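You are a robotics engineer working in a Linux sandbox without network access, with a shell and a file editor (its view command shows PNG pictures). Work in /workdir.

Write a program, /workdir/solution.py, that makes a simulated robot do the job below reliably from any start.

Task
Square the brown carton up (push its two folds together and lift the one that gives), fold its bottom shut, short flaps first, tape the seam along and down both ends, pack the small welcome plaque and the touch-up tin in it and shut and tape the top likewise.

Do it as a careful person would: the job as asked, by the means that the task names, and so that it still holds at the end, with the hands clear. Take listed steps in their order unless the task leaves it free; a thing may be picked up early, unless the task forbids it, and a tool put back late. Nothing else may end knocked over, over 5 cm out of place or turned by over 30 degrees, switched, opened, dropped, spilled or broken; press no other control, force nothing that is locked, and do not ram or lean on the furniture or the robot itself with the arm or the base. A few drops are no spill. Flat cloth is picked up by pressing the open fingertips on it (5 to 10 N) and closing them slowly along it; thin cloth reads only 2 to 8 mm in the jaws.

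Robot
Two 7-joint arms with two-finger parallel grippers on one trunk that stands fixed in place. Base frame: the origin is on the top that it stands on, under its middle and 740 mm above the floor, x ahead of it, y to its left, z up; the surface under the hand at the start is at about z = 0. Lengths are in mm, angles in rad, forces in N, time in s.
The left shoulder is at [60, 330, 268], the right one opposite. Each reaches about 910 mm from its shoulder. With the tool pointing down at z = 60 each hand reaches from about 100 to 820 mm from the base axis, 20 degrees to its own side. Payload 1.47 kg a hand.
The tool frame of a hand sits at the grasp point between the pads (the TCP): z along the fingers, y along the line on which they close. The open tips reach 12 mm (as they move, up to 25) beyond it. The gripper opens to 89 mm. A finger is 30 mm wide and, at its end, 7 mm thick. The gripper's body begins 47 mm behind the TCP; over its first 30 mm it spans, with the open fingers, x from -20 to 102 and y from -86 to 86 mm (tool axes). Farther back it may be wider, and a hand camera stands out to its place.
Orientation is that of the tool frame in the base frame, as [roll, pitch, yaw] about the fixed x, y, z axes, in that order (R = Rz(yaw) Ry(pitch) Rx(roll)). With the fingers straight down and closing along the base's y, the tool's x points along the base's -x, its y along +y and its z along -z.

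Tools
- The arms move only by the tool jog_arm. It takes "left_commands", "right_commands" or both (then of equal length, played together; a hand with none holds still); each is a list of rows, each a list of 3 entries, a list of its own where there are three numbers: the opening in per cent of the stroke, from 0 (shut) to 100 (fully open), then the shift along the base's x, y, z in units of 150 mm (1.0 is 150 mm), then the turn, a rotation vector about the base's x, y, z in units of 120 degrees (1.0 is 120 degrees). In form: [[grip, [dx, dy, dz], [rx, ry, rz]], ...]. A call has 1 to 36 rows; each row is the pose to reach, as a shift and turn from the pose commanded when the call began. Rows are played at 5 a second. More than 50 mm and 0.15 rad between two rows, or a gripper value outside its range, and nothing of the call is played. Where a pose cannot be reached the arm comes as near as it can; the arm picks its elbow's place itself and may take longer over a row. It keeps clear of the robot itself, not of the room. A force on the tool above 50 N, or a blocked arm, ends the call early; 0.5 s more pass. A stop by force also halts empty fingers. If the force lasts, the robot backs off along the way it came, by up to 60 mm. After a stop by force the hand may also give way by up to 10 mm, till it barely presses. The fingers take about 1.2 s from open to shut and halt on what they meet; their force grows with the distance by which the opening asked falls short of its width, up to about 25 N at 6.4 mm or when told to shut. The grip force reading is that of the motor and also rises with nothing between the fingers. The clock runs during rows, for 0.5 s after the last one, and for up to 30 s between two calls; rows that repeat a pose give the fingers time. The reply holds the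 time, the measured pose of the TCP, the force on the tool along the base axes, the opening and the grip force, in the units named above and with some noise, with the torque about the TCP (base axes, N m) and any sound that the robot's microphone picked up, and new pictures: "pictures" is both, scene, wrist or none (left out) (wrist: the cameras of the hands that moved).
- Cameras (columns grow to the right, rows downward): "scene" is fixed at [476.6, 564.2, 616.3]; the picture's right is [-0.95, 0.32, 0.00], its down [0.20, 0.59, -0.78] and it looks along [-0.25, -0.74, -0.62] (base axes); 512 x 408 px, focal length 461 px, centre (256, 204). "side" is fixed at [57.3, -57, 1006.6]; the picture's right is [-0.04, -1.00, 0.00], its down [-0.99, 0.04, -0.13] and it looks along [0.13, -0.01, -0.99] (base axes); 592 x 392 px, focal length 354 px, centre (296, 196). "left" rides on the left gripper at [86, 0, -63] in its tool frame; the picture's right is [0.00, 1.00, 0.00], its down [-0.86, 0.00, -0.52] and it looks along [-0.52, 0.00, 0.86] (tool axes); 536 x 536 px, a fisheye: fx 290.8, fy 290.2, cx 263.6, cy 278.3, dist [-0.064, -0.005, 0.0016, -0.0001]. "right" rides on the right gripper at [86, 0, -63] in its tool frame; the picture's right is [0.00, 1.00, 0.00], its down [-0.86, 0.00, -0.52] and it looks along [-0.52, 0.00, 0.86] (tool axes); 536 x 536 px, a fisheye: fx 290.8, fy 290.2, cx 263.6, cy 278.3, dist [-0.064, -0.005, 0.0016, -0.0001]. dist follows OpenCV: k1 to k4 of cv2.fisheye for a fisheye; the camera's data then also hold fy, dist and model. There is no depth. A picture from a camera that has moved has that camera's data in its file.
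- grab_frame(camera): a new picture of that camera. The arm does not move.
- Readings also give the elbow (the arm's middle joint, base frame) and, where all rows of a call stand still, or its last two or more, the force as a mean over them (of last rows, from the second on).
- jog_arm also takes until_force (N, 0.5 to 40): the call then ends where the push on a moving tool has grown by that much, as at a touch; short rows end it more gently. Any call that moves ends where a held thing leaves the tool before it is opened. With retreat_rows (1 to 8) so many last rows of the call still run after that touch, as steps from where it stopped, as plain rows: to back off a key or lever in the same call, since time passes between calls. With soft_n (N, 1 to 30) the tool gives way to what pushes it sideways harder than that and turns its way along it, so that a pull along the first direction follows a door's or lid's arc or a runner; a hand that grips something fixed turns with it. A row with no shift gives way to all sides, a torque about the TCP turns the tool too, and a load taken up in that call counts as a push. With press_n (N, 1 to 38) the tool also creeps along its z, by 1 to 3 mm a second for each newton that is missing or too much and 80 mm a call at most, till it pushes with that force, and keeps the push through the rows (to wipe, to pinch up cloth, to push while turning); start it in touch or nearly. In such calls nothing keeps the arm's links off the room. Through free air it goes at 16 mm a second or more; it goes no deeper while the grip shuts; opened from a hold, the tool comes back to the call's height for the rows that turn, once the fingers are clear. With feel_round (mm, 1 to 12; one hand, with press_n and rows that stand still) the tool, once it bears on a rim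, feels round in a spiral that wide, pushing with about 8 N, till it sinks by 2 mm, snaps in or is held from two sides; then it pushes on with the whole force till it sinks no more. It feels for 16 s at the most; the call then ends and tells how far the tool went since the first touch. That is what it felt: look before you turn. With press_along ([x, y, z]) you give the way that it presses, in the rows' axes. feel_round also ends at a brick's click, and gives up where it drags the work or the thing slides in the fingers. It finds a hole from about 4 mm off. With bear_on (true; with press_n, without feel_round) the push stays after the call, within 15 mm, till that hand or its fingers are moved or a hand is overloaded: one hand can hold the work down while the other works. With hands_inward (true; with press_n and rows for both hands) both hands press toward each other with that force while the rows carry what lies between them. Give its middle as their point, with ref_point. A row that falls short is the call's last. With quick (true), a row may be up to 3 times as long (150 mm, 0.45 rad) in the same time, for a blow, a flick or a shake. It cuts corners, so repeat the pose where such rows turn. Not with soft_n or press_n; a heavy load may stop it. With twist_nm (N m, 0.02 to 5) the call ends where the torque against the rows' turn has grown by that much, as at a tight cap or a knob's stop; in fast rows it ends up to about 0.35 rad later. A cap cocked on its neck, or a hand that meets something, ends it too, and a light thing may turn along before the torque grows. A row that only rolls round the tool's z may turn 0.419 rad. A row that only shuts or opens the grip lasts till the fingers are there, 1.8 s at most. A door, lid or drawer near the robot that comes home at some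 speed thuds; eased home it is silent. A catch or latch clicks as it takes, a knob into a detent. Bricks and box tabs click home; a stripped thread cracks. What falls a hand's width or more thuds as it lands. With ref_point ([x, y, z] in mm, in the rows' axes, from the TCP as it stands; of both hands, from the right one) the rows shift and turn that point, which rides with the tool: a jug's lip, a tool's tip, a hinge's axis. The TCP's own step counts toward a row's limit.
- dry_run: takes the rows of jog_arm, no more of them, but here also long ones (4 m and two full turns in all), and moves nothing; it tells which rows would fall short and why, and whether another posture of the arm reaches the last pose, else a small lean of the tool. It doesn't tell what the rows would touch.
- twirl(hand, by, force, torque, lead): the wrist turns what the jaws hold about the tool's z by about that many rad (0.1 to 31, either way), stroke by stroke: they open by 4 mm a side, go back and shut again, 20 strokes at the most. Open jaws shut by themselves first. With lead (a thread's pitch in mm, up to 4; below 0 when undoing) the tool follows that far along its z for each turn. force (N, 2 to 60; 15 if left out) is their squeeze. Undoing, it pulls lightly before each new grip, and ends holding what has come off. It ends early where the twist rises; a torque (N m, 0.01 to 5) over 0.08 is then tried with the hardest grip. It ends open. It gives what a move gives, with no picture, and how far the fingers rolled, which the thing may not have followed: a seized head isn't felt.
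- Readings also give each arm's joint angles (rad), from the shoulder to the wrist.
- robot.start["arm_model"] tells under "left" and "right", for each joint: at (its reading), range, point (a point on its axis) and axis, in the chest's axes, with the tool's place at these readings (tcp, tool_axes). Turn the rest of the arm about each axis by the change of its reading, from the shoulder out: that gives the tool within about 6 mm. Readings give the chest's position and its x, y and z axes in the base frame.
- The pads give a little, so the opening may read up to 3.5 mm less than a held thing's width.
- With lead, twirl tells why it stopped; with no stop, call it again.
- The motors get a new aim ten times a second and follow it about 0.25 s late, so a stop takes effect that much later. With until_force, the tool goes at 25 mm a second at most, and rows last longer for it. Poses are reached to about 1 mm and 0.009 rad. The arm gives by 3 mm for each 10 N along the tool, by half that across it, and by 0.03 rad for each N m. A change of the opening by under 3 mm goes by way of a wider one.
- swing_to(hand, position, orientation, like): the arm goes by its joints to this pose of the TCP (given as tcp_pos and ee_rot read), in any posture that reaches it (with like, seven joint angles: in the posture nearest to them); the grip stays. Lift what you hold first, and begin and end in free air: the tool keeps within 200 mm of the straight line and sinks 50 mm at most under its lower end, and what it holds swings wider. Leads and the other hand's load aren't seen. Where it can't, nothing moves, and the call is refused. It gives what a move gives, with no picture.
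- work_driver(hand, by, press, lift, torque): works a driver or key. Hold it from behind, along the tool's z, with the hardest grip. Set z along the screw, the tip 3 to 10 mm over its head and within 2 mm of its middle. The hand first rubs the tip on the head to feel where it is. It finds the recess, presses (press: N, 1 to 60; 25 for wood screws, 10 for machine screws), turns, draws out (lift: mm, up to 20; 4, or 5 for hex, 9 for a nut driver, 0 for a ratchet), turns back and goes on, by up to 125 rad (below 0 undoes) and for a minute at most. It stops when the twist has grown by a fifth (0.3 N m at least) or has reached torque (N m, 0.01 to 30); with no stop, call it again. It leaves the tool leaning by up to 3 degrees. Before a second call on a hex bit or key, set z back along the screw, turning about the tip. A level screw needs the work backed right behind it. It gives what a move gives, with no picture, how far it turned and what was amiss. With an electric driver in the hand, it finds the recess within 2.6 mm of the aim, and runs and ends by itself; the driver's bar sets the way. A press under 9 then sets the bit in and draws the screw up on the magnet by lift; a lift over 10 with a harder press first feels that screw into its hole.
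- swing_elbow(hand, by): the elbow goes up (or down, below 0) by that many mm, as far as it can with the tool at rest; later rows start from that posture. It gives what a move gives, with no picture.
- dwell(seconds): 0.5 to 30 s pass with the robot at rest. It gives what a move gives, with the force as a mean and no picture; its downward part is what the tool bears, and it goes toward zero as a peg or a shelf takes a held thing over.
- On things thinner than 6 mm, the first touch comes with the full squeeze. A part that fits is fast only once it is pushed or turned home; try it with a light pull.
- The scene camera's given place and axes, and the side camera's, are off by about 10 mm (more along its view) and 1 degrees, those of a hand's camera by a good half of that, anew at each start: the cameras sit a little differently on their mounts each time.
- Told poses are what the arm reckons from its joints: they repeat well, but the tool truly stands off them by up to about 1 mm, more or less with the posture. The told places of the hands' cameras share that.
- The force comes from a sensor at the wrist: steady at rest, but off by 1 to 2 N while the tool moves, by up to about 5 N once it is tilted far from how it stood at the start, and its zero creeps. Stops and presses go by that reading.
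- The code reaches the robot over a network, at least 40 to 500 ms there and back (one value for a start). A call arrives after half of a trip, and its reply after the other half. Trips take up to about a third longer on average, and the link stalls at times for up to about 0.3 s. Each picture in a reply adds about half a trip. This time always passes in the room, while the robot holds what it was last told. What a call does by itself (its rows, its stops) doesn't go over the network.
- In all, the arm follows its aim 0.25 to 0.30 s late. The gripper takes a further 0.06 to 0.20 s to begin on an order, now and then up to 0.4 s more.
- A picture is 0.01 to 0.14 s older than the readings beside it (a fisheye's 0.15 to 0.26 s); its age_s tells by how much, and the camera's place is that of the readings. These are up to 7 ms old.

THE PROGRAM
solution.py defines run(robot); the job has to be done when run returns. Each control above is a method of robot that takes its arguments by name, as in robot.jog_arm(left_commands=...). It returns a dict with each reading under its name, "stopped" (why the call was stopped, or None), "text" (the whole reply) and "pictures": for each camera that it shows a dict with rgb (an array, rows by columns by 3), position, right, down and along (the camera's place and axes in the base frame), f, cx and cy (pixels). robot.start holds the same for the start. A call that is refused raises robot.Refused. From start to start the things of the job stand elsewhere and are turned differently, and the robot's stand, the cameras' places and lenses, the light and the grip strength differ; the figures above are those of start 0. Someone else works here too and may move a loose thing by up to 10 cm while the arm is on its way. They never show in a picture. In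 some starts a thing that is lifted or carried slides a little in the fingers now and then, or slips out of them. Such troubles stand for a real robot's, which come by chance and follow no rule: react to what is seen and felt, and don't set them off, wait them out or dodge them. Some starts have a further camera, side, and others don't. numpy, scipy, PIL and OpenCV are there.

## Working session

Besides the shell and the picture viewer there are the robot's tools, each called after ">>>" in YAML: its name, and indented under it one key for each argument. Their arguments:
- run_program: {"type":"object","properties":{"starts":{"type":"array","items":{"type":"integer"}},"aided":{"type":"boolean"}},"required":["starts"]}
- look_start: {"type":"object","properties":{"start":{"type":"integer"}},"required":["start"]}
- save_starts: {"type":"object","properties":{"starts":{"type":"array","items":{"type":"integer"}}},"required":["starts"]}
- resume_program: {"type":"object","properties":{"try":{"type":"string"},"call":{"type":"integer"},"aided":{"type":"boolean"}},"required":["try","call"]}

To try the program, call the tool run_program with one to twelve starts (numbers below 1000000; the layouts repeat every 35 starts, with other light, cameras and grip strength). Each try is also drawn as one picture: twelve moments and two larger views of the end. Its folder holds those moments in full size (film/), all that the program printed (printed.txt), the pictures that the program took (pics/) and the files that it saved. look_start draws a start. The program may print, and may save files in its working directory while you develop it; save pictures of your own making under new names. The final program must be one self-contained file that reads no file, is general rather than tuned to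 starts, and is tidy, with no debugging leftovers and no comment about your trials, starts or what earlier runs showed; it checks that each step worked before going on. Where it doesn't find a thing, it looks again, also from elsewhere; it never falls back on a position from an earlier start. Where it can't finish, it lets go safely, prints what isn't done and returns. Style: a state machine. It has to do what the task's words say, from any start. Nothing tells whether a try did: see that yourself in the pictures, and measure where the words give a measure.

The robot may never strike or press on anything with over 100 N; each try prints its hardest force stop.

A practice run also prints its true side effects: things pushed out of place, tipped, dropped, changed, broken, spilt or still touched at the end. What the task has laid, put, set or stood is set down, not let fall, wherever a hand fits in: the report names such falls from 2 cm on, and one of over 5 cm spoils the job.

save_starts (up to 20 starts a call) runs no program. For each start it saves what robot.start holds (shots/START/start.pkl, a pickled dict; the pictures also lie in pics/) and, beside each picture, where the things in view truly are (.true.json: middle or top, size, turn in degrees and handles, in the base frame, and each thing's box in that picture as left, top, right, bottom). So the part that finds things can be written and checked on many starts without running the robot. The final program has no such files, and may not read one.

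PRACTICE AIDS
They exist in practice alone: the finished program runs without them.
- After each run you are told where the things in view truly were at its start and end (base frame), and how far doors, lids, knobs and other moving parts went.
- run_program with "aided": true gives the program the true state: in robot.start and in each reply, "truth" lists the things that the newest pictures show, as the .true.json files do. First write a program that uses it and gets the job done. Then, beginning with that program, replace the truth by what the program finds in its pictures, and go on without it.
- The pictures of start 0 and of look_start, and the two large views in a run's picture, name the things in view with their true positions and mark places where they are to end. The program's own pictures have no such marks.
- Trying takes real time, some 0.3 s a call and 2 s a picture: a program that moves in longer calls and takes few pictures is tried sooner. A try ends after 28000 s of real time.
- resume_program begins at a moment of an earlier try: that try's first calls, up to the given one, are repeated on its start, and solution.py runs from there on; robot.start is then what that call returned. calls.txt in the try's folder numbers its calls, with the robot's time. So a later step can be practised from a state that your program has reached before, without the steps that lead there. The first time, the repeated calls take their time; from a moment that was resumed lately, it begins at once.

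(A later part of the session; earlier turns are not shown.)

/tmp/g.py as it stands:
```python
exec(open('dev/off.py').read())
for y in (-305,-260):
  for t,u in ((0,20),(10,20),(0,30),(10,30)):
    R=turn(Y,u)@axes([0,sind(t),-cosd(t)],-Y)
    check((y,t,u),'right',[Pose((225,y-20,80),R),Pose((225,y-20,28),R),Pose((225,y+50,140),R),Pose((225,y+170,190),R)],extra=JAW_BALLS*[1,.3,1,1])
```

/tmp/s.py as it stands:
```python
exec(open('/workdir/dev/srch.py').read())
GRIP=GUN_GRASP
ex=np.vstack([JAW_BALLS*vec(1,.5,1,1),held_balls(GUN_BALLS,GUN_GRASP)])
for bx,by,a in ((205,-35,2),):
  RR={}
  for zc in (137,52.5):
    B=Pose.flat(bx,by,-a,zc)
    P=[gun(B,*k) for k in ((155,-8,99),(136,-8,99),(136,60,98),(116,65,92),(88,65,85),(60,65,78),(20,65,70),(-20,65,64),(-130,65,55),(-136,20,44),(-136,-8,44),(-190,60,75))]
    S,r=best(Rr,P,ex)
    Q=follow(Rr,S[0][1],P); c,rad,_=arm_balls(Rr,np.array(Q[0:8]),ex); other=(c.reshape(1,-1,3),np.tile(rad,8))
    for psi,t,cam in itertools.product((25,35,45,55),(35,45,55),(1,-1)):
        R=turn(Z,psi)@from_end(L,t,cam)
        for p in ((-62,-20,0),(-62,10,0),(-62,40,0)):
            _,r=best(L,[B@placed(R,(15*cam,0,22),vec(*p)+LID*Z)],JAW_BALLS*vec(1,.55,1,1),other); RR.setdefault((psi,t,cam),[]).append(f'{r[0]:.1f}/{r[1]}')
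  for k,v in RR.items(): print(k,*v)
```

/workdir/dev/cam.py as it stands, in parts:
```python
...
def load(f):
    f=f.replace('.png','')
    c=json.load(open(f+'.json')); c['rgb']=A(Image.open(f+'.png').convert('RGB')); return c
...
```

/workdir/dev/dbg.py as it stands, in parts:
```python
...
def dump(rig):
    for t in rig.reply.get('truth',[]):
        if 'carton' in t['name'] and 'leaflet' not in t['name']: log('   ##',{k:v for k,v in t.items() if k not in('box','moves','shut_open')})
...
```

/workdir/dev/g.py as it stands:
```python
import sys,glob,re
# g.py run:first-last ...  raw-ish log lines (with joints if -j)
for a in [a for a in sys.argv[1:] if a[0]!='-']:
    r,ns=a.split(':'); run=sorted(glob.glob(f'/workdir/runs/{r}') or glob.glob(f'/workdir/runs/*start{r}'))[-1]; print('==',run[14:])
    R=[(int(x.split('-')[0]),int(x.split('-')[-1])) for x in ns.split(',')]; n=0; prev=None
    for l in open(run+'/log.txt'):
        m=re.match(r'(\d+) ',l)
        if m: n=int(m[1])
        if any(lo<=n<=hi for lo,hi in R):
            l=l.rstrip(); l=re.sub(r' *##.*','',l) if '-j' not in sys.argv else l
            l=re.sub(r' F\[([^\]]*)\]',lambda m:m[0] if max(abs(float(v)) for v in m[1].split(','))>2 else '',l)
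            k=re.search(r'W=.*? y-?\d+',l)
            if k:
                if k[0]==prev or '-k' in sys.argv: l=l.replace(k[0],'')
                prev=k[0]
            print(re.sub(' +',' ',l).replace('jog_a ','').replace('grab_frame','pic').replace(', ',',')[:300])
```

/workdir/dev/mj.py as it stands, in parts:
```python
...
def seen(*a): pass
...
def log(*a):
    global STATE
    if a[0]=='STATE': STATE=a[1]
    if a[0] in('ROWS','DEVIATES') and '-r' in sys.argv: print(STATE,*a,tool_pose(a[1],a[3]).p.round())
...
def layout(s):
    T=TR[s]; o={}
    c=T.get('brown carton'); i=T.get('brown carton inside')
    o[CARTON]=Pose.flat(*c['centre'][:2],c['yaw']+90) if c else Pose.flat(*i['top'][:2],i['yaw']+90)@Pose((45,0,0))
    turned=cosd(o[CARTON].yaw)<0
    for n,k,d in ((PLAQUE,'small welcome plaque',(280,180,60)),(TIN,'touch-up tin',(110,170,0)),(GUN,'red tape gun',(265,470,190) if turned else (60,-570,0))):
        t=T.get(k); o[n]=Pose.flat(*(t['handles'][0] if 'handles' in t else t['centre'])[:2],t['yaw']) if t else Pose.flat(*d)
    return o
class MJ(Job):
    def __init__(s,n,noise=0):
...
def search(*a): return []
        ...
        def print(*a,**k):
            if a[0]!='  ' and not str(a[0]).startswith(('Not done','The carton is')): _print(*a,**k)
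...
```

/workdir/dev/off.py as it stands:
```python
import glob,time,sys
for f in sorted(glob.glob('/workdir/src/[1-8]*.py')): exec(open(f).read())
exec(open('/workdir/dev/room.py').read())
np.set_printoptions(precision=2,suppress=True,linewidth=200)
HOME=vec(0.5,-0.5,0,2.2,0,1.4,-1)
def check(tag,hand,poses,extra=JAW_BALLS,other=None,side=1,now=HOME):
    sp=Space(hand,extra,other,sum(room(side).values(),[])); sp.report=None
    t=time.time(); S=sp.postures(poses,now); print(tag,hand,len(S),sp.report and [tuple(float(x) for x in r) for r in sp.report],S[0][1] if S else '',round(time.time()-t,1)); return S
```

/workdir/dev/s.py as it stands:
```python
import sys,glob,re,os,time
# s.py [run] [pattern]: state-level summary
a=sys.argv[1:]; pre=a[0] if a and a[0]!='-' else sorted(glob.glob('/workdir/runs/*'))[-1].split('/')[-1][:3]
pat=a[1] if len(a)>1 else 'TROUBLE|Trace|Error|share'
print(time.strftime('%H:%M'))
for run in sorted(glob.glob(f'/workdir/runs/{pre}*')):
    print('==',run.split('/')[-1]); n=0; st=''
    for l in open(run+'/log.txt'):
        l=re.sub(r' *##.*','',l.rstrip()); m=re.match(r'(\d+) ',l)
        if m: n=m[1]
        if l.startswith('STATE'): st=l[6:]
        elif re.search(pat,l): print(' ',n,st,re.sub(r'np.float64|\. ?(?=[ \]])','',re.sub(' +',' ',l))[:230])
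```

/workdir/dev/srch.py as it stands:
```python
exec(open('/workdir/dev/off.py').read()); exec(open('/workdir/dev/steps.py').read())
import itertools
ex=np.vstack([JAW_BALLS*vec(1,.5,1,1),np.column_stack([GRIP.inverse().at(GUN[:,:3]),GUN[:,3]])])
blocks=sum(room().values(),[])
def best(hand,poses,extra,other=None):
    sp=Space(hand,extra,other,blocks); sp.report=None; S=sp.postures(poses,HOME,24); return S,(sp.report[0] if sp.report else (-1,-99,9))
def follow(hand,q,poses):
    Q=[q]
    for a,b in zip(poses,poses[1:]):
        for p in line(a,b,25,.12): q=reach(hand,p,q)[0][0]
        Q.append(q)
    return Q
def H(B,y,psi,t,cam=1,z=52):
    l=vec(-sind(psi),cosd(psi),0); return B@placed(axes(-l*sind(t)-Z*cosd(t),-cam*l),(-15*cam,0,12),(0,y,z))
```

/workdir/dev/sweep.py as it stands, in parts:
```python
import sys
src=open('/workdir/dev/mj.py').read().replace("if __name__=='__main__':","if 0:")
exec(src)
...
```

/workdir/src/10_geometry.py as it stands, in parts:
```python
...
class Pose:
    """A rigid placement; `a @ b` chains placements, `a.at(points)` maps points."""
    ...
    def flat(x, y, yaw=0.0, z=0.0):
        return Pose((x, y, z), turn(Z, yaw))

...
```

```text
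truly, at the start (base frame, mm): brown carton middle [211.0, -180.0, 2.0], turned -95.0 degrees; small welcome plaque middle [204.0, 142.0, 10.0], turned 97.0 degrees; brown carton inside top [167.0, -176.0, 89.0], turned -95.0 degrees; touch-up tin middle [321.0, 81.0, 23.0], turned -29.0 degrees; carton leaflet middle [467.0, -226.0, 133.0], turned -101.0 degrees; brown carton back top flap middle [291.0, -357.0, 12.0], turned to 0.0 degrees (shut 90.0, open 0.0); brown carton left top flap middle [304.0, -152.0, 9.0], turned to 0.0 degrees (shut 90.0, open 0.0); brown carton front top flap middle [305.0, -187.0, 2.0], turned to 0.0 degrees (shut 90.0, open 0.0); brown carton back wall middle [197.0, -349.0, 12.0], turned to 178.0 degrees (shut 90.0, open 0.0); red tape gun middle [184.0, -608.0, 29.0], turned 12.0 degrees; brown carton left wall middle [214.0, -145.0, 9.0], turned to 2.0 degrees (shut 90.0, open 0.0)
truly, at the end (base frame, mm): brown carton middle [290.0, -40.0, 52.0], turned -92.0 degrees; small welcome plaque middle [150.0, -25.0, 17.0], turned 86.0 degrees; brown carton inside top [204.0, -37.0, 8.0], turned -92.0 degrees; touch-up tin middle [209.0, -46.0, 27.0], turned -31.0 degrees; brown carton right top flap middle [201.0, -115.0, 99.0], turned to 90.0 degrees (shut 90.0, open 0.0); brown carton front top flap middle [247.0, -38.0, 103.0], turned to 89.9 degrees (shut 90.0, open 0.0); brown carton left top flap middle [206.0, 42.0, 99.0], turned to 90.0 degrees (shut 90.0, open 0.0); brown carton back top flap middle [160.0, -35.0, 103.0], turned to 90.3 degrees (shut 90.0, open 0.0); brown carton right wall middle [199.0, -158.0, 52.0], turned to 90.1 degrees (shut 90.0, open 0.0); brown carton left wall middle [208.0, 85.0, 52.0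], turned to 90.1 degrees (shut 90.0, open 0.0); carton leaflet middle [467.0, -226.0, 133.0], turned -101.0 degrees; brown carton back wall middle [117.0, -33.0, 52.0], turned to 89.9 degrees (shut 90.0, open 0.0); brown carton left bottom flap middle [206.0, 42.0, 5.0], turned to 89.8 degrees (shut 90.0, open 0.0); brown carton front bottom flap middle [247.0, -38.0, 2.0], turned to 90.0 degrees (shut 90.0, open 0.0); brown carton back bottom flap middle [160.0, -35.0, 2.0], turned to 90.0 degrees (shut 90.0, open 0.0)
truly, parts that move: brown carton back top flap turns from 90 (shut) to 0 (open) degrees: 0 at the start, -0.1 to 90.3 on the way, 90.3 at the end; brown carton left top flap turns from 90 (shut) to 0 (open) degrees: 0 at the start, -0.1 to 134.8 on the way, 90 at the end; brown carton front top flap turns from 90 (shut) to 0 (open) degrees: 0 at the start, -0.4 to 90.3 on the way, 89.9 at the end; brown carton back wall turns from 90 (shut) to 0 (open) degrees: 178 at the start, 70.8 to 178 on the way, 89.9 at the end; brown carton left wall turns from 90 (shut) to 0 (open) degrees: 2 at the start, 2 to 109.2 on the way, 90.1 at the end; brown carton left bottom flap turns from 90 (shut) to 0 (open) degrees: 0 at the start, 0 to 141.7 on the way, 89.8 at the end; brown carton front bottom flap turns from 90 (shut) to 0 (open) degrees: 0 at the start, -0.9 to 90.3 on the way, 90 at the end; brown carton back bottom flap turns from 90 (shut) to 0 (open) degrees: 0 at the start, -1.3 to 90.3 on the way, 90 at the end
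The carton is packed and taped.

start 1066: the program ran to its end; ended at 359 s after 166 calls; force stops 0; side effects: none; picture: runs/054_start1066/film.png
truly, at the start (base frame, mm): brown carton middle [136.0, 77.0, 2.0], turned 76.0 degrees; small welcome plaque middle [243.0, -167.0, 10.0], turned 5.0 degrees; brown carton inside top [179.0, 66.0, 89.0], turned 76.0 degrees; touch-up tin middle [72.0, -166.0, 23.0], turned -110.0 degrees; brown carton back bottom flap middle [267.0, 220.0, 12.0], turned to 0.0 degrees (shut 90.0, open 0.0); brown carton front bottom flap middle [227.0, 54.0, 2.0], turned to 0.0 degrees (shut 90.0, open 0.0); brown carton left bottom flap middle [215.0, 21.0, 9.0], turned to 0.0 degrees (shut 90.0, open 0.0); brown carton back wall middle [176.0, 242.0, 12.0], turned to 178.0 degrees (shut 90.0, open 0.0); brown carton left wall middle [127.0, 42.0, 9.0], turned to 2.0 degrees (shut 90.0, open 0.0)
truly, at the end (base frame, mm): brown carton middle [214.0, -17.0, 2.0], turned 90.0 degrees; small welcome plaque middle [-253.0, -281.0, 10.0], turned -180.0 degrees; brown carton inside top [259.0, -18.0, 89.0], turned 90.0 degrees; touch-up tin middle [-166.0, -202.0, 23.0], turned 70.0 degrees; brown carton left wall middle [214.0, -52.0, 9.0], turned to 2.0 degrees (shut 90.0, open 0.0); brown carton left bottom flap middle [304.0, -53.0, 9.0], turned to 0.0 degrees (shut 90.0, open 0.0); brown carton front bottom flap middle [308.0, -18.0, 2.0], turned to 0.1 degrees (shut 90.0, open 0.0); brown carton left top flap middle [124.0, -52.0, 9.0], turned to 0.0 degrees (shut 90.0, open 0.0); brown carton back wall middle [215.0, 153.0, 12.0], turned to 178.0 degrees (shut 90.0, open 0.0); brown carton back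 bottom flap middle [309.0, 152.0, 12.0], turned to 0.0 degrees (shut 90.0, open 0.0); brown carton front top flap middle [120.0, -17.0, 2.0], turned to 0.0 degrees (shut 90.0, open 0.0); brown carton back top flap middle [121.0, 153.0, 12.0], turned to 0.0 degrees (shut 90.0, open 0.0); red tape gun middle [143.0, 517.0, 29.0], turned -174.0 degrees
truly, parts that move: brown carton back bottom flap turns from 90 (shut) to 0 (open) degrees: 0 at the start, 0 to 0 on the way, 0 at the end; brown carton front bottom flap turns from 90 (shut) to 0 (open) degrees: 0 at the start, 0 to 0.2 on the way, 0.1 at the end; brown carton left bottom flap turns from 90 (shut) to 0 (open) degrees: 0 at the start, 0 to 0 on the way, 0 at the end; brown carton back wall turns from 90 (shut) to 0 (open) degrees: 178 at the start, 178 to 178 on the way, 178 at the end; brown carton left wall turns from 90 (shut) to 0 (open) degrees: 2 at the start, 2 to 2 on the way, 2 at the end; brown carton back top flap turns from 90 (shut) to 0 (open) degrees: 0 at the start, 0 to 0 on the way, 0 at the end; brown carton front top flap turns from 90 (shut) to 0 (open) degrees: 0 at the start, 0 to 0 on the way, 0 at the end; brown carton left top flap turns from 90 (shut) to 0 (open) degrees: 0 at the start, 0 to 0 on the way, 0 at the end
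square_carton (bottom): a fold has slipped off its finger
square_carton (bottom): a fold has slipped off its finger
square_carton (bottom): a fold has slipped off its finger
square_carton (bottom): a fold has slipped off its finger
square_carton (bottom): a fold has slipped off its finger
square_carton (bottom): a fold has slipped off its finger
Not done: square the carton up, fold the bottom shut, tape the bottom, pack the plaque, pack the tin, fold the top shut, tape the top

start 1067: the program ran to its end; ended at 1061 s after 509 calls; force stops 0; side effects: none; picture: runs/054_start1067/film.png
truly, at the start (base frame, mm): brown carton middle [137.0, -80.0, 2.0], turned -101.0 degrees; small welcome plaque middle [323.0, 241.0, 10.0], turned 96.0 degrees; brown carton inside top [94.0, -72.0, 89.0], turned -101.0 degrees; touch-up tin middle [153.0, 192.0, 23.0], turned -140.0 degrees; carton leaflet middle [577.0, -84.0, 133.0], turned -86.0 degrees; brown carton left top flap middle [232.0, -63.0, 9.0], turned to 0.0 degrees (shut 90.0, open 0.0); brown carton front top flap middle [230.0, -98.0, 2.0], turned to 0.0 degrees (shut 90.0, open 0.0); brown carton back top flap middle [198.0, -265.0, 12.0], turned to 0.0 degrees (shut 90.0, open 0.0); brown carton left wall middle [144.0, -46.0, 9.0], turned to 2.0 degrees (shut 90.0, open 0.0); brown carton back wall middle [105.0, -247.0, 12.0], turned to 178.0 degrees (shut 90.0, open 0.0)
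truly, at the end (base frame, mm): brown carton middle [291.0, -40.0, 52.0], turned -92.0 degrees; small welcome plaque middle [150.0, -27.0, 17.0], turned 89.0 degrees; brown carton inside top [204.0, -36.0, 8.0], turned -92.0 degrees; touch-up tin middle [208.0, -46.0, 27.0], turned -98.0 degrees; brown carton right top flap middle [201.0, -115.0, 99.0], turned to 90.0 degrees (shut 90.0, open 0.0); brown carton front top flap middle [247.0, -38.0, 103.0], turned to 89.9 degrees (shut 90.0, open 0.0); brown carton left top flap middle [207.0, 42.0, 99.0], turned to 90.0 degrees (shut 90.0, open 0.0); brown carton back top flap middle [160.0, -34.0, 103.0], turned to 90.3 degrees (shut 90.0, open 0.0); brown carton right wall middle [199.0, -158.0, 52.0], turned to 90.0 degrees (shut 90.0, open 0.0); brown carton left wall middle [208.0, 86.0, 52.0], turned to 90.0 degrees (shut 90.0, open 0.0); brown carton back wall middle [117.0, -33.0, 52.0], turned to 90.0 degrees (shut 90.0, open 0.0); brown carton left bottom flap middle [207.0, 42.0, 5.0], turned to 89.8 degrees (shut 90.0, open 0.0); brown carton front bottom flap middle [247.0, -38.0, 2.0], turned to 90.0 degrees (shut 90.0, open 0.0); brown carton back bottom flap middle [160.0, -34.0, 2.0], turned to 90.0 degrees (shut 90.0, open 0.0); carton leaflet middle [577.0, -84.0, 133.0], turned -86.0 degrees
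truly, parts that move: brown carton left top flap turns from 90 (shut) to 0 (open) degrees: 0 at the start, 0 to 135.3 on the way, 90 at the end; brown carton front top flap turns from 90 (shut) to 0 (open) degrees: 0 at the start, 0 to 90.3 on the way, 89.9 at the end; brown carton back top flap turns from 90 (shut) to 0 (open) degrees: 0 at the start, 0 to 90.3 on the way, 90.3 at the end; brown carton left wall turns from 90 (shut) to 0 (open) degrees: 2 at the start, 2 to 109 on the way, 90 at the end; brown carton back wall turns from 90 (shut) to 0 (open) degrees: 178 at the start, 71 to 178 on the way, 90 at the end; brown carton back bottom flap turns from 90 (shut) to 0 (open) degrees: 0 at the start, -1.8 to 90.3 on the way, 90 at the end; brown carton front bottom flap turns from 90 (shut) to 0 (open) degrees: 0 at the start, -1.5 to 90.3 on the way, 90 at the end; brown carton left bottom flap turns from 90 (shut) to 0 (open) degrees: 0 at the start, 0 to 144.3 on the way, 89.8 at the end
The carton is packed and taped.

start 1068: the program ran to its end; ended at 951 s after 491 calls; force stops 0; side effects: none; picture: runs/054_start1068/film.png
truly, at the start (base frame, mm): brown carton middle [148.0, -137.0, 2.0], turned -90.0 degrees; small welcome plaque middle [236.0, 69.0, 10.0], turned 180.0 degrees; brown carton inside top [103.0, -137.0, 89.0], turned -90.0 degrees; touch-up tin middle [318.0, 187.0, 23.0], turned 70.0 degrees; carton leaflet middle [488.0, -222.0, 133.0], turned -90.0 degrees; brown carton back top flap middle [242.0, -307.0, 12.0], turned to 0.0 degrees (shut 90.0, open 0.0); brown carton left top flap middle [238.0, -102.0, 9.0], turned to 0.0 degrees (shut 90.0, open 0.0); brown carton front top flap middle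 [242.0, -137.0, 2.0], turned to 0.0 degrees (shut 90.0, open 0.0); brown carton back wall middle [148.0, -307.0, 12.0], turned to 178.0 degrees (shut 90.0, open 0.0); brown carton left wall middle [148.0, -102.0, 9.0], turned to 2.0 degrees (shut 90.0, open 0.0); red tape gun middle [168.0, -582.0, 29.0], turned 0.0 degrees; brown carton back bottom flap middle [54.0, -307.0, 12.0], turned to 0.0 degrees (shut 90.0, open 0.0)
truly, at the end (base frame, mm): brown carton middle [292.0, -42.0, 52.0], turned -92.0 degrees; small welcome plaque middle [151.0, -28.0, 17.0], turned 88.0 degrees; brown carton inside top [205.0, -39.0, 8.0], turned -92.0 degrees; touch-up tin middle [210.0, -47.0, 27.0], turned 114.0 degrees; brown carton right top flap middle [202.0, -117.0, 99.0], turned to 89.9 degrees (shut 90.0, open 0.0); brown carton front top flap middle [249.0, -40.0, 103.0], turned to 89.9 degrees (shut 90.0, open 0.0); brown carton left top flap middle [208.0, 40.0, 99.0], turned to 89.9 degrees (shut 90.0, open 0.0); brown carton back top flap middle [162.0, -37.0, 103.0], turned to 90.2 degrees (shut 90.0, open 0.0); brown carton right wall middle [201.0, -160.0, 52.0], turned to 90.0 degrees (shut 90.0, open 0.0); brown carton left wall middle [209.0, 83.0, 52.0], turned to 90.0 degrees (shut 90.0, open 0.0); brown carton back wall middle [118.0, -35.0, 52.0], turned to 90.0 degrees (shut 90.0, open 0.0); carton leaflet middle [488.0, -222.0, 133.0], turned -90.0 degrees; brown carton front bottom flap middle [249.0, -40.0, 2.0], turned to 90.0 degrees (shut 90.0, open 0.0); brown carton left bottom flap middle [208.0, 40.0, 5.0], turned to 89.8 degrees (shut 90.0, open 0.0); brown carton back bottom flap middle [162.0, -37.0, 2.0], turned to 90.0 degrees (shut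 90.0, open 0.0)
truly, parts that move: brown carton back top flap turns from 90 (shut) to 0 (open) degrees: 0 at the start, 0 to 90.3 on the way, 90.2 at the end; brown carton left top flap turns from 90 (shut) to 0 (open) degrees: 0 at the start, 0 to 135.2 on the way, 89.9 at the end; brown carton front top flap turns from 90 (shut) to 0 (open) degrees: 0 at the start, 0 to 90.3 on the way, 89.9 at the end; brown carton back wall turns from 90 (shut) to 0 (open) degrees: 178 at the start, 70.7 to 178 on the way, 90 at the end; brown carton left wall turns from 90 (shut) to 0 (open) degrees: 2 at the start, 2 to 109.3 on the way, 90 at the end; brown carton back bottom flap turns from 90 (shut) to 0 (open) degrees: 0 at the start, -2 to 90.3 on the way, 90 at the end; brown carton left bottom flap turns from 90 (shut) to 0 (open) degrees: 0 at the start, 0 to 146.2 on the way, 89.8 at the end; brown carton front bottom flap turns from 90 (shut) to 0 (open) degrees: 0 at the start, -1.5 to 90.3 on the way, 90 at the end
fold_short (bottom): a short flap does not give
fold_short (bottom): a short flap does not give
The carton is packed and taped.

start 1069: the program ran to its end; ended at 916 s after 474 calls; force stops 0; side effects: none; picture: runs/054_start1069/film.png
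truly, at the start (base frame, mm): brown carton middle [148.0, -87.0, 2.0], turned -90.0 degrees; small welcome plaque middle [232.0, 215.0, 10.0], turned -119.0 degrees; brown carton inside top [103.0, -87.0, 89.0], turned -90.0 degrees; touch-up tin middle [106.0, 235.0, 23.0], turned -158.0 degrees; carton leaflet middle [488.0, -172.0, 133.0], turned -90.0 degrees; brown carton left top flap middle [238.0, -52.0, 9.0], turned to 0.0 degrees (shut 90.0, open 0.0); brown carton front top flap middle [242.0, -87.0, 2.0], turned to 0.0 degrees (shut 90.0, open 0.0); brown carton back top flap middle [242.0, -257.0, 12.0], turned to 0.0 degrees (shut 90.0, open 0.0); brown carton left wall middle [148.0, -52.0, 9.0], turned to 2.0 degrees (shut 90.0, open 0.0); brown carton back wall middle [148.0, -257.0, 12.0], turned to 178.0 degrees (shut 90.0, open 0.0); brown carton left bottom flap middle [58.0, -52.0, 9.0], turned to 0.0 degrees (shut 90.0, open 0.0); brown carton front bottom flap middle [54.0, -87.0, 2.0], turned to 0.0 degrees (shut 90.0, open 0.0)
truly, at the end (base frame, mm): brown carton middle [292.0, -40.0, 52.0], turned -92.0 degrees; small welcome plaque middle [150.0, -26.0, 17.0], turned 85.0 degrees; brown carton inside top [205.0, -37.0, 8.0], turned -92.0 degrees; touch-up tin middle [208.0, -47.0, 27.0], turned -115.0 degrees; brown carton right top flap middle [202.0, -116.0, 99.0], turned to 89.9 degrees (shut 90.0, open 0.0); brown carton front top flap middle [248.0, -39.0, 103.0], turned to 89.9 degrees (shut 90.0, open 0.0); brown carton left top flap middle [208.0, 42.0, 99.0], turned to 89.9 degrees (shut 90.0, open 0.0); brown carton back top flap middle [161.0, -35.0, 103.0], turned to 90.1 degrees (shut 90.0, open 0.0); brown carton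 right wall middle [200.0, -159.0, 52.0], turned to 90.0 degrees (shut 90.0, open 0.0); brown carton left wall middle [209.0, 85.0, 52.0], turned to 90.0 degrees (shut 90.0, open 0.0); carton leaflet middle [488.0, -172.0, 133.0], turned -90.0 degrees; brown carton back wall middle [118.0, -34.0, 52.0], turned to 90.0 degrees (shut 90.0, open 0.0); brown carton left bottom flap middle [208.0, 42.0, 5.0], turned to 89.8 degrees (shut 90.0, open 0.0); brown carton front bottom flap middle [248.0, -39.0, 2.0], turned to 90.0 degrees (shut 90.0, open 0.0); brown carton back bottom flap middle [161.0, -35.0, 2.0], turned to 90.0 degrees (shut 90.0, open 0.0)
truly, parts that move: brown carton left top flap turns from 90 (shut) to 0 (open) degrees: 0 at the start, 0 to 135.6 on the way, 89.9 at the end; brown carton front top flap turns from 90 (shut) to 0 (open) degrees: 0 at the start, -0.3 to 90.3 on the way, 89.9 at the end; brown carton back top flap turns from 90 (shut) to 0 (open) degrees: 0 at the start, 0 to 90.3 on the way, 90.1 at the end; brown carton left wall turns from 90 (shut) to 0 (open) degrees: 2 at the start, 2 to 109.2 on the way, 90 at the end; brown carton back wall turns from 90 (shut) to 0 (open) degrees: 178 at the start, 70.8 to 178 on the way, 90 at the end; brown carton left bottom flap turns from 90 (shut) to 0 (open) degrees: 0 at the start, 0 to 143.9 on the way, 89.8 at the end; brown carton front bottom flap turns from 90 (shut) to 0 (open) degrees: 0 at the start, -1.5 to 90.3 on the way, 90 at the end; brown carton back bottom flap turns from 90 (shut) to 0 (open) degrees: 0 at the start, -1.7 to 90.3 on the way, 90 at the end
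pack_plaque (top): the plaque has slipped out of the hand
The carton is packed and taped.

start 1070: the program ran to its end; ended at 914 s after 474 calls; force stops 0; side effects: none; picture: runs/054_start1070/film.png
truly, at the start (base frame, mm): brown carton middle [133.0, -150.0, 2.0], turned -90.0 degrees; small welcome plaque middle [242.0, 191.0, 10.0], turned -4.0 degrees; brown carton inside top [88.0, -150.0, 89.0], turned -90.0 degrees; touch-up tin middle [162.0, 83.0, 23.0], turned 153.0 degrees; carton leaflet middle [528.0, -155.0, 133.0], turned -99.0 degrees; brown carton back top flap middle [228.0, -319.0, 12.0], turned to 0.0 degrees (shut 90.0, open 0.0); brown carton front top flap middle [227.0, -149.0, 2.0], turned to 0.0 degrees (shut 90.0, open 0.0); brown carton back wall middle [134.0, -319.0, 12.0], turned to 178.0 degrees (shut 90.0, open 0.0); brown carton left top flap middle [222.0, -114.0, 9.0], turned to 0.0 degrees (shut 90.0, open 0.0); red tape gun middle [151.0, -540.0, 29.0], turned 15.0 degrees
truly, at the end (base frame, mm): brown carton middle [292.0, -42.0, 52.0], turned -92.0 degrees; small welcome plaque middle [148.0, -28.0, 17.0], turned -93.0 degrees; brown carton inside top [206.0, -39.0, 8.0], turned -92.0 degrees; touch-up tin middle [208.0, -47.0, 27.0], turned -164.0 degrees; brown carton right top flap middle [203.0, -117.0, 99.0], turned to 89.9 degrees (shut 90.0, open 0.0); brown carton front top flap middle [249.0, -40.0, 103.0], turned to 89.9 degrees (shut 90.0, open 0.0); brown carton left top flap middle [208.0, 40.0, 99.0], turned to 89.9 degrees (shut 90.0, open 0.0); brown carton back top flap middle [162.0, -37.0, 103.0], turned to 90.1 degrees (shut 90.0, open 0.0); brown carton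 right wall middle [201.0, -161.0, 52.0], turned to 89.9 degrees (shut 90.0, open 0.0); brown carton left wall middle [210.0, 83.0, 52.0], turned to 89.9 degrees (shut 90.0, open 0.0); brown carton back wall middle [119.0, -36.0, 52.0], turned to 90.1 degrees (shut 90.0, open 0.0); carton leaflet middle [528.0, -155.0, 133.0], turned -99.0 degrees; brown carton left bottom flap middle [208.0, 40.0, 5.0], turned to 89.8 degrees (shut 90.0, open 0.0); brown carton front bottom flap middle [249.0, -40.0, 2.0], turned to 90.0 degrees (shut 90.0, open 0.0); brown carton back bottom flap middle [162.0, -37.0, 2.0], turned to 90.0 degrees (shut 90.0, open 0.0)
truly, parts that move: brown carton back top flap turns from 90 (shut) to 0 (open) degrees: 0 at the start, 0 to 90.3 on the way, 90.1 at the end; brown carton front top flap turns from 90 (shut) to 0 (open) degrees: 0 at the start, 0 to 90.3 on the way, 89.9 at the end; brown carton back wall turns from 90 (shut) to 0 (open) degrees: 178 at the start, 71.4 to 178 on the way, 90.1 at the end; brown carton left top flap turns from 90 (shut) to 0 (open) degrees: 0 at the start, 0 to 135.6 on the way, 89.9 at the end; brown carton left wall turns from 90 (shut) to 0 (open) degrees: 2 at the start, 2 to 108.6 on the way, 89.9 at the end; brown carton left bottom flap turns from 90 (shut) to 0 (open) degrees: 0 at the start, 0 to 144.6 on the way, 89.8 at the end; brown carton back bottom flap turns from 90 (shut) to 0 (open) degrees: 0 at the start, -2.5 to 90.3 on the way, 90 at the end; brown carton front bottom flap turns from 90 (shut) to 0 (open) degrees: 0 at the start, -1.5 to 90.3 on the way, 90 at the end
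clear_bench (bottom): the plaque has slipped out of the hand
The carton is packed and taped.

start 1071: the program ran to its end; ended at 1210 s after 626 calls; force stops 0; side effects: none; picture: runs/054_start1071/film.png
truly, at the start (base frame, mm): brown carton middle [199.0, -173.0, 2.0], turned -105.0 degrees; small welcome plaque middle [200.0, 148.0, 10.0], turned -180.0 degrees; brown carton inside top [156.0, -162.0, 89.0], turned -105.0 degrees; touch-up tin middle [57.0, 187.0, 23.0], turned 92.0 degrees; carton leaflet middle [548.0, -173.0, 133.0], turned -97.0 degrees; brown carton back top flap middle [246.0, -362.0, 12.0], turned to 0.0 degrees (shut 90.0, open 0.0); red tape gun middle [186.0, -534.0, 29.0], turned -29.0 degrees; brown carton front top flap middle [290.0, -198.0, 2.0], turned to 0.0 degrees (shut 90.0, open 0.0); brown carton left top flap middle [295.0, -163.0, 9.0], turned to 0.0 degrees (shut 90.0, open 0.0); brown carton back wall middle [155.0, -337.0, 12.0], turned to 178.0 degrees (shut 90.0, open 0.0); brown carton left wall middle [209.0, -139.0, 9.0], turned to 2.0 degrees (shut 90.0, open 0.0); brown carton back bottom flap middle [65.0, -313.0, 12.0], turned to 0.0 degrees (shut 90.0, open 0.0)
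truly, at the end (base frame, mm): brown carton middle [291.0, -39.0, 52.0], turned -93.0 degrees; small welcome plaque middle [150.0, -30.0, 17.0], turned 88.0 degrees; brown carton inside top [205.0, -35.0, 8.0], turned -93.0 degrees; touch-up tin middle [210.0, -31.0, 27.0], turned 7.0 degrees; brown carton right top flap middle [201.0, -115.0, 99.0], turned to 89.9 degrees (shut 90.0, open 0.0); brown carton front top flap middle [248.0, -37.0, 103.0], turned to 89.8 degrees (shut 90.0, open 0.0); brown carton left top flap middle [209.0, 43.0, 99.0], turned to 89.9 degrees (shut 90.0, open 0.0); brown carton back top flap middle [161.0, -35.0, 103.0], turned to 90.1 degrees (shut 90.0, open 0.0); brown carton right wall middle [199.0, -158.0, 52.0], turned to 89.4 degrees (shut 90.0, open 0.0); brown carton left wall middle [210.0, 86.0, 52.0], turned to 89.4 degrees (shut 90.0, open 0.0); brown carton back wall middle [118.0, -33.0, 52.0], turned to 90.6 degrees (shut 90.0, open 0.0); brown carton left bottom flap middle [209.0, 43.0, 5.0], turned to 89.8 degrees (shut 90.0, open 0.0); brown carton front bottom flap middle [248.0, -37.0, 2.0], turned to 90.0 degrees (shut 90.0, open 0.0); carton leaflet middle [548.0, -173.0, 133.0], turned -97.0 degrees; brown carton back bottom flap middle [161.0, -35.0, 2.0], turned to 90.0 degrees (shut 90.0, open 0.0)
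truly, parts that move: brown carton back top flap turns from 90 (shut) to 0 (open) degrees: 0 at the start, 0 to 90.3 on the way, 90.1 at the end; brown carton front top flap turns from 90 (shut) to 0 (open) degrees: 0 at the start, -0.9 to 90.3 on the way, 89.8 at the end; brown carton left top flap turns from 90 (shut) to 0 (open) degrees: 0 at the start, -0.1 to 135.3 on the way, 89.9 at the end; brown carton back wall turns from 90 (shut) to 0 (open) degrees: 178 at the start, 70.9 to 178 on the way, 90.6 at the end; brown carton left wall turns from 90 (shut) to 0 (open) degrees: 2 at the start, 2 to 109.1 on the way, 89.4 at the end; brown carton back bottom flap turns from 90 (shut) to 0 (open) degrees: 0 at the start, -2.1 to 90.3 on the way, 90 at the end; brown carton left bottom flap turns from 90 (shut) to 0 (open) degrees: 0 at the start, 0 to 145.9 on the way, 89.8 at the end; brown carton front bottom flap turns from 90 (shut) to 0 (open) degrees: 0 at the start, -1.5 to 90.3 on the way, 90 at the end
tack (bottom): the tape gun has slipped out of the hand
tack (bottom): the right arm was stopped on its way
pack_tin (top): the tin has slipped out of the hand
pack_tin (top): the left arm was stopped on its way
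The carton is packed and taped.

start 1072: the program ran to its end; ended at 304 s after 139 calls; force stops 0; side effects: none; picture: runs/054_start1072/film.png
truly, at the start (base frame, mm): small welcome plaque middle [302.0, 193.0, 10.0], turned 167.0 degrees; brown carton inside top [106.0, -49.0, 89.0], turned -98.0 degrees; touch-up tin middle [315.0, 316.0, 23.0], turned 145.0 degrees; carton leaflet middle [565.0, -51.0, 133.0], turned -95.0 degrees; brown carton left top flap middle [244.0, -33.0, 9.0], turned to 0.0 degrees (shut 90.0, open 0.0); brown carton front top flap middle [243.0, -69.0, 2.0], turned to 0.0 degrees (shut 90.0, open 0.0); brown carton left wall middle [155.0, -21.0, 9.0], turned to 2.0 degrees (shut 90.0, open 0.0); brown carton back top flap middle [218.0, -237.0, 12.0], turned to 0.0 degrees (shut 90.0, open 0.0)
truly, at the end (base frame, mm): brown carton middle [214.0, 24.0, 2.0], turned -90.0 degrees; small welcome plaque middle [541.0, 305.0, 10.0], turned 180.0 degrees; brown carton inside top [169.0, 24.0, 89.0], turned -90.0 degrees; touch-up tin middle [400.0, 211.0, 23.0], turned 145.0 degrees; brown carton left wall middle [215.0, 117.0, 84.0], turned to 70.3 degrees (shut 90.0, open 0.0); brown carton left top flap middle [305.0, 116.0, 84.0], turned to 0.0 degrees (shut 90.0, open 0.0); brown carton left bottom flap middle [125.0, 118.0, 84.0], turned to 0.0 degrees (shut 90.0, open 0.0); brown carton back wall middle [214.0, -33.0, 166.0], turned to 109.7 degrees (shut 90.0, open 0.0); brown carton back top flap middle [307.0, -34.0, 166.0], turned to 0.0 degrees (shut 90.0, open 0.0); brown carton back bottom flap middle [120.0, -33.0, 166.0], turned to 0.0 degrees (shut 90.0, open 0.0); brown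 carton front top flap middle [308.0, 23.0, 2.0], turned to 0.2 degrees (shut 90.0, open 0.0); brown carton right top flap middle [303.0, -127.0, 83.0], turned to 0.0 degrees (shut 90.0, open 0.0); brown carton front bottom flap middle [120.0, 25.0, 2.0], turned to 0.5 degrees (shut 90.0, open 0.0); brown carton right wall middle [213.0, -127.0, 83.0], turned to 70.3 degrees (shut 90.0, open 0.0); brown carton right bottom flap middle [123.0, -126.0, 83.0], turned to -0.0 degrees (shut 90.0, open 0.0); carton leaflet middle [565.0, -51.0, 133.0], turned -95.0 degrees
truly, parts that move: brown carton left top flap turns from 90 (shut) to 0 (open) degrees: 0 at the start, 0 to 0 on the way, 0 at the end; brown carton front top flap turns from 90 (shut) to 0 (open) degrees: 0 at the start, 0 to 0.2 on the way, 0.2 at the end; brown carton left wall turns from 90 (shut) to 0 (open) degrees: 2 at the start, 2 to 108.9 on the way, 70.3 at the end; brown carton back top flap turns from 90 (shut) to 0 (open) degrees: 0 at the start, 0 to 0 on the way, 0 at the end; brown carton back wall turns from 90 (shut) to 0 (open) degrees: 178 at the start, 71.1 to 178 on the way, 109.7 at the end; brown carton left bottom flap turns from 90 (shut) to 0 (open) degrees: 0 at the start, 0 to 0 on the way, 0 at the end; brown carton front bottom flap turns from 90 (shut) to 0 (open) degrees: 0 at the start, 0 to 0.5 on the way, 0.5 at the end; brown carton back bottom flap turns from 90 (shut) to 0 (open) degrees: 0 at the start, 0 to 0 on the way, 0 at the end
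stand_bottom_up (bottom): the right arm finds no way to [ 217. -197.   93.]
stand_bottom_up (bottom): the right arm finds no way to [ 217. -198.   93.]
stand_bottom_up (bottom): the right arm finds no way to [ 217. -197.   93.]
stand_bottom_up (bottom): the right arm finds no way to [ 217. -198.   93.]
stand_bottom_up (bottom): the right arm finds no way to [ 217. -198.   93.]
stand_bottom_up (bottom): the right arm finds no way to [ 216. -198.   93.]
Not done: square the carton up, fold the bottom shut, tape the bottom, pack the plaque, pack the tin, fold the top shut, tape the top

start 1073: the program ran to its end; ended at 984 s after 469 calls; force stops 0; side effects: none; picture: runs/054_start1073/film.png
truly, at the start (base frame, mm): brown carton middle [219.0, -154.0, 2.0], turned -114.0 degrees; small welcome plaque middle [312.0, 167.0, 10.0], turned 29.0 degrees; brown carton inside top [178.0, -136.0, 89.0], turned -114.0 degrees; touch-up tin middle [50.0, 187.0, 23.0], turned 103.0 degrees; carton leaflet middle [517.0, -150.0, 133.0], turned -90.0 degrees; brown carton back top flap middle [235.0, -348.0, 12.0], turned to 0.0 degrees (shut 90.0, open 0.0); brown carton front top flap middle [304.0, -193.0, 2.0], turned to 0.0 degrees (shut 90.0, open 0.0); brown carton left top flap middle [315.0, -159.0, 9.0], turned to 0.0 degrees (shut 90.0, open 0.0); brown carton back wall middle [149.0, -309.0, 12.0], turned to 178.0 degrees (shut 90.0, open 0.0); brown carton left wall middle [233.0, -122.0, 9.0], turned to 2.0 degrees (shut 90.0, open 0.0); brown carton left bottom flap middle [151.0, -85.0, 9.0], turned to 0.0 degrees (shut 90.0, open 0.0); red tape gun middle [155.0, -573.0, 29.0], turned 17.0 degrees; brown carton front bottom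 flap middle [133.0, -116.0, 2.0], turned to 0.0 degrees (shut 90.0, open 0.0)
truly, at the end (base frame, mm): brown carton middle [291.0, -42.0, 52.0], turned -92.0 degrees; small welcome plaque middle [149.0, -29.0, 17.0], turned -94.0 degrees; brown carton inside top [204.0, -39.0, 8.0], turned -92.0 degrees; touch-up tin middle [209.0, -47.0, 27.0], turned 101.0 degrees; brown carton right top flap middle [202.0, -117.0, 99.0], turned to 89.9 degrees (shut 90.0, open 0.0); brown carton front top flap middle [248.0, -40.0, 103.0], turned to 89.8 degrees (shut 90.0, open 0.0); brown carton left top flap middle [207.0, 40.0, 99.0], turned to 89.9 degrees (shut 90.0, open 0.0); brown carton back top flap middle [161.0, -37.0, 103.0], turned to 90.2 degrees (shut 90.0, open 0.0); brown carton right wall middle [200.0, -161.0, 52.0], turned to 90.1 degrees (shut 90.0, open 0.0); brown carton left wall middle [208.0, 83.0, 52.0], turned to 90.1 degrees (shut 90.0, open 0.0); brown carton back wall middle [118.0, -36.0, 52.0], turned to 89.9 degrees (shut 90.0, open 0.0); carton leaflet middle [517.0, -150.0, 133.0], turned -90.0 degrees; brown carton front bottom flap middle [248.0, -40.0, 2.0], turned to 90.0 degrees (shut 90.0, open 0.0); brown carton left bottom flap middle [207.0, 40.0, 5.0], turned to 89.8 degrees (shut 90.0, open 0.0); brown carton back bottom flap middle [161.0, -37.0, 2.0], turned to 90.0 degrees (shut 90.0, open 0.0)
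truly, parts that move: brown carton back top flap turns from 90 (shut) to 0 (open) degrees: 0 at the start, 0 to 90.3 on the way, 90.2 at the end; brown carton front top flap turns from 90 (shut) to 0 (open) degrees: 0 at the start, -0.3 to 90.3 on the way, 89.8 at the end; brown carton left top flap turns from 90 (shut) to 0 (open) degrees: 0 at the start, -0.3 to 135.6 on the way, 89.9 at the end; brown carton back wall turns from 90 (shut) to 0 (open) degrees: 178 at the start, 70.9 to 178 on the way, 89.9 at the end; brown carton left wall turns from 90 (shut) to 0 (open) degrees: 2 at the start, 2 to 109.1 on the way, 90.1 at the end; brown carton left bottom flap turns from 90 (shut) to 0 (open) degrees: 0 at the start, 0 to 141 on the way, 89.8 at the end; brown carton front bottom flap turns from 90 (shut) to 0 (open) degrees: 0 at the start, -0.8 to 90.3 on the way, 90 at the end; brown carton back bottom flap turns from 90 (shut) to 0 (open) degrees: 0 at the start, -1 to 90.3 on the way, 90 at the end
The carton is packed and taped.
```

```bash
cd /workdir && rm -rf /tmp/src_054 && cp -r src /tmp/src_054 && python3 dev/s.py 054 'TROUBLE|DEVIATES|ROWS|REFUSED' | cut -c1-170 | grep -v "slipped off\|no way"; python3 dev/g.py -j 1072:96-108 | cut -c1-220| grep -v pic; grep "SEE tape" runs/054_start1072/log.txt | tail -1
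```

```text
22:25
== 054_start1062
  322 pack_tin TROUBLE the tin has slipped out of the hand
== 054_start1063
== 054_start1064
== 054_start1065
== 054_start1066
== 054_start1067
== 054_start1068
  117 fold_short TROUBLE a short flap does not give
  134 fold_short TROUBLE a short flap does not give
== 054_start1069
  294 pack_plaque TROUBLE the plaque has slipped out of the hand
== 054_start1070
  25 clear_bench TROUBLE the plaque has slipped out of the hand
== 054_start1071
  195 tack TROUBLE the tape gun has slipped out of the hand
  244 tack TROUBLE the right arm was stopped on its way
  421 pack_tin TROUBLE the tin has slipped out of the hand
  440 pack_tin TROUBLE the left arm was stopped on its way
== 054_start1072
== 054_start1073
== 054_start1072
96 210.5 L[224,211,243] F[2.9,0.4,2.7] w44 W=70 K[214,-5,84] p0 r-0 y-0 ## [1.421,0.89,-2.077,2.768,0.901,2.489,0.838] [0.38,0.0,-0.38]
STATE stand_bottom_up
97 swing 212.1 L[233,259,302] F[3.0,0.3,2.2] w44 ## [1.272,0.803,-2.164,2.571,0.719,2.58,0.826] [0.31,0.02,-0.39]
98 swing 213.4 L[242,253,315] w44 ## [1.527,0.623,-2.138,2.354,0.654,2.461,0.859] [0.05,0.02,-0.11]
99 swing 216.0 L[245,236,327] w44 ## [0.737,-0.621,-0.85,2.405,0.447,1.852,1.712] [-0.05,0.07,-0.03]
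100 swing 217.4 L[253,209,351] w44 ## [0.983,-0.833,-0.763,2.353,0.284,1.695,1.923] [-0.17,0.12,0.05]
101 swing 219.1 L[260,150,400] w44 ## [0.763,-0.885,-0.176,2.321,0.168,1.468,2.204] [-0.02,0.13,-0.01]
102 dwell 220.5 L[260,150,400] w44 R[260,-150,400] w44 ## [0.764,-0.885,-0.18,2.321,0.168,1.468,2.203] [-0.356,-0.962,0.347,2.257,0.686,1.822,1.587] [0.01,0.11,-0.01] [0.12,-0.19,-0.05]
SEE box [213. -5. -0. 71.] match 0.86/288 2 err [-0.7 -0.6] 0.4
105 swing 230.1 L[320,264,424] w44 W=70 K[214,-5,84] p-0 r-0 y-0 ## [0.476,-0.695,-0.37,2.091,0.209,1.7,1.765] [0.01,0.08,0.0]
106 swing 231.8 L[280,232,258] w44 W=70 K[214,-5,84] p0 r-0 y-0 ## [0.072,-0.429,-0.262,2.499,0.543,1.684,1.372] [-0.08,0.13,-0.06]
107 swing 233.7 L[218,186,93] F[3.1,0.4,2.9] w44 ## [-0.333,0.185,-0.063,2.869,0.977,1.449,0.867] [0.42,0.0,-0.39]
TROUBLE the right arm finds no way to [ 217. -198. 93.]
108 235.8 L[222,211,113] F[2.4,0.2,3.2] w44 ## [-0.382,0.105,-0.122,2.85,0.866,1.518,0.935] [0.44,-0.02,-0.32]
SEE tape gun [  73. -480.   -4.] match 0.92/124 6 err [ 0.5 -1.9] -0.1
```

```bash
cd /workdir && export OMP_NUM_THREADS=1 && cat > dev/guns.py <<'E'
import glob,re,pickle
G={}
for f in sorted(glob.glob('/workdir/runs/*/log.txt')):
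    n=int(re.search(r'start(\d+)',f)[1])%35; t=open(f).read()
    if 'STATE clear_bench' not in t: continue
    t=t.split('STATE clear_bench')[0]
    for k in ('tape gun','plaque','tin','carton'):
        m=re.findall(r'SEE %s \[([^\]]*)\] match'%k,t)
        if m: G[n,k]=[float(v) for v in m[-1].split()]
pickle.dump(G,open('/workdir/dev/seen.pkl','wb'))
print({n:v for (n,k),v in sorted(G.items()) if k=='tape gun'})
E
python3 dev/guns.py; python3 - <<'E'
s=open('/workdir/dev/mj.py').read()
s=s.replace("    return o\nclass","    for (n,k),v in pickle.load(open('/workdir/dev/seen.pkl','rb')).items():\n        if n==s: o[k]=Pose.flat(*v)\n    return o\nclass")
open('/workdir/dev/mj.py','w').write(s)
E
python3 dev/mj.py 0 22 -v 2>&1 | tail -14; python3 dev/g.py 1068:104-140 | cut -c1-200| grep -v "pic\|swing"
```

```text
{0: [76.0, -603.0, 18.0], 1: [63.0, -596.0, 20.0], 2: [94.0, -617.0, 11.0], 3: [92.0, -531.0, -8.0], 4: [91.0, -585.0, 1.0], 5: [76.0, -597.0, 0.0], 6: [99.0, -576.0, 6.0], 7: [73.0, -519.0, -5.0], 8: [27.0, -533.0, 3.0], 9: [89.0, -565.0, 12.0], 10: [64.0, -537.0, 5.0], 11: [42.0, -551.0, -12.0], 12: [76.0, -601.0, 0.0], 13: [107.0, -590.0, 21.0], 14: [54.0, -498.0, -2.0], 15: [98.0, -644.0, 12.0], 16: [-25.0, 477.0, 0.0], 17: [75.0, -490.0, -13.0], 18: [73.0, -598.0, -0.0], 19: [74.0, -546.0, 0.0], 20: [62.0, -580.0, 15.0], 21: [95.0, -509.0, -28.0], 22: [73.0, -480.0, -4.0], 23: [72.0, -614.0, 17.0], 26: [59.0, -524.0, -12.0], 30: [95.0, -613.0, 2.0], 33: [33.0, -532.0, 1.0]}
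      3 [ 241. -147.  180.] (0.34, 51.0) alone (0.34, 51.0)
      4 [ 249. -147.  166.] (0.4, 27.0) alone (0.4, 27.0)
      5 [ 249. -147.  133.] (0.46, 3.0) alone (0.46, 3.0)
      6 [ 249. -175.  133.] (0.48, -2.0) alone (0.48, -2.0)
   no posture right [(0.22, -2.0, 0.13), (0.22, -2.0, 0.13)]
      0 [ 216. -195.   93.] (0.4, 23.0) alone (0.4, 23.0)
      1 [ 216. -150.   93.] (0.25, 37.0) alone (0.25, 37.0)
      2 [ 236. -147.  179.] (0.22, 50.0) alone (0.22, 50.0)
      3 [ 241. -147.  180.] (0.34, 51.0) alone (0.34, 51.0)
      4 [ 249. -147.  166.] (0.4, 27.0) alone (0.4, 27.0)
      5 [ 249. -147.  133.] (0.46, 3.0) alone (0.46, 3.0)
      6 [ 249. -175.  133.] (0.48, -2.0) alone (0.48, -2.0)
stand_bottom_up (bottom): the right arm finds no way to [ 216. -195.   93.]
start 22 ended in stand_bottom_up bottom calls 66 swings 27 carried 240 cpu 6
== 054_start1068
111 dwell 212.6 L[260,150,400] w44 R[260,-150,400] w45 
SEE box [240. -0. -1. 3. 1. 0. 4.] match 0.69/301 2 err [-2.2 -0.4] -0.6
114 214.6 L[260,150,400] w0 R[260,-150,400] w0 
117 225.4 L[242,69,222] F[1.3,1.1,3.2] w0 R[240,-69,221] F[-0.8,0.1,4.2] w0 W=88 lB=79 rB=78 K[242,4,136] p90 r0 y-1 !! stopped in row 27 (right hand): touch
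TROUBLE a short flap does not give
118 226.9 L[241,77,259] w0 W=88 lB=52 rB=78 K[242,4,136] p90 r0 y-1
119 228.7 L[241,77,289] w0 W=88 lB=41 rB=78 K[242,4,136] p90 r0 y-1
120 230.1 R[239,-77,258] w0 W=86 lB=41 rB=46 K[240,11,137] p90 r0 y-1
121 231.9 R[239,-77,288] w0 W=86 lB=41 rB=42 K[240,11,137] p90 r0 y-1
STATE fold_short
124 dwell 235.4 L[260,150,400] w0 R[260,-150,400] w0 
SEE box [237. 8. -1. 40. 4. -3. 2.] match 0.62/308 2 err [-3.6 -3. ] 0.0
SEE box [237. 9. -1. -3. 4. -3. 3.] match 0.63/293 2 err [-3.7 -2.4] 0.2
129 dwell 245.1 L[250,230,340] w0 R[250,-230,340] w0 
SEE box [239. 12. -1. 8. 4. -1. 1.] match 0.65/548 4 err [-1.4 1. ] 0.2
SEE box [239. 11. -1. -1. 4. -1. 1.] match 0.67/543 4 err [-1.5 0.5] 0.2
134 264.7 L[241,82,219] F[0.4,1.4,3.6] w0 R[238,-59,219] F[-1.2,0.0,3.3] w0 W=88 lB=81 rB=81 K[241,11,136] p90 r0 y-1 !! stopped in row 26 (right hand): touch
TROUBLE a short flap does not give
135 266.2 L[240,88,257] w0 W=88 lB=52 rB=81 K[240,11,136] p90 r0 y-1
136 268.1 L[240,89,289] w0 W=88 lB=43 rB=81 K[240,11,136] p90 r0 y-1
137 269.5 R[238,-66,257] w0 W=86 lB=43 rB=49 K[239,16,137] p90 r0 y-1
138 271.4 R[237,-66,290] w0 W=86 lB=43 rB=45 K[239,16,137] p90 r0 y-1
STATE fold_short
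```

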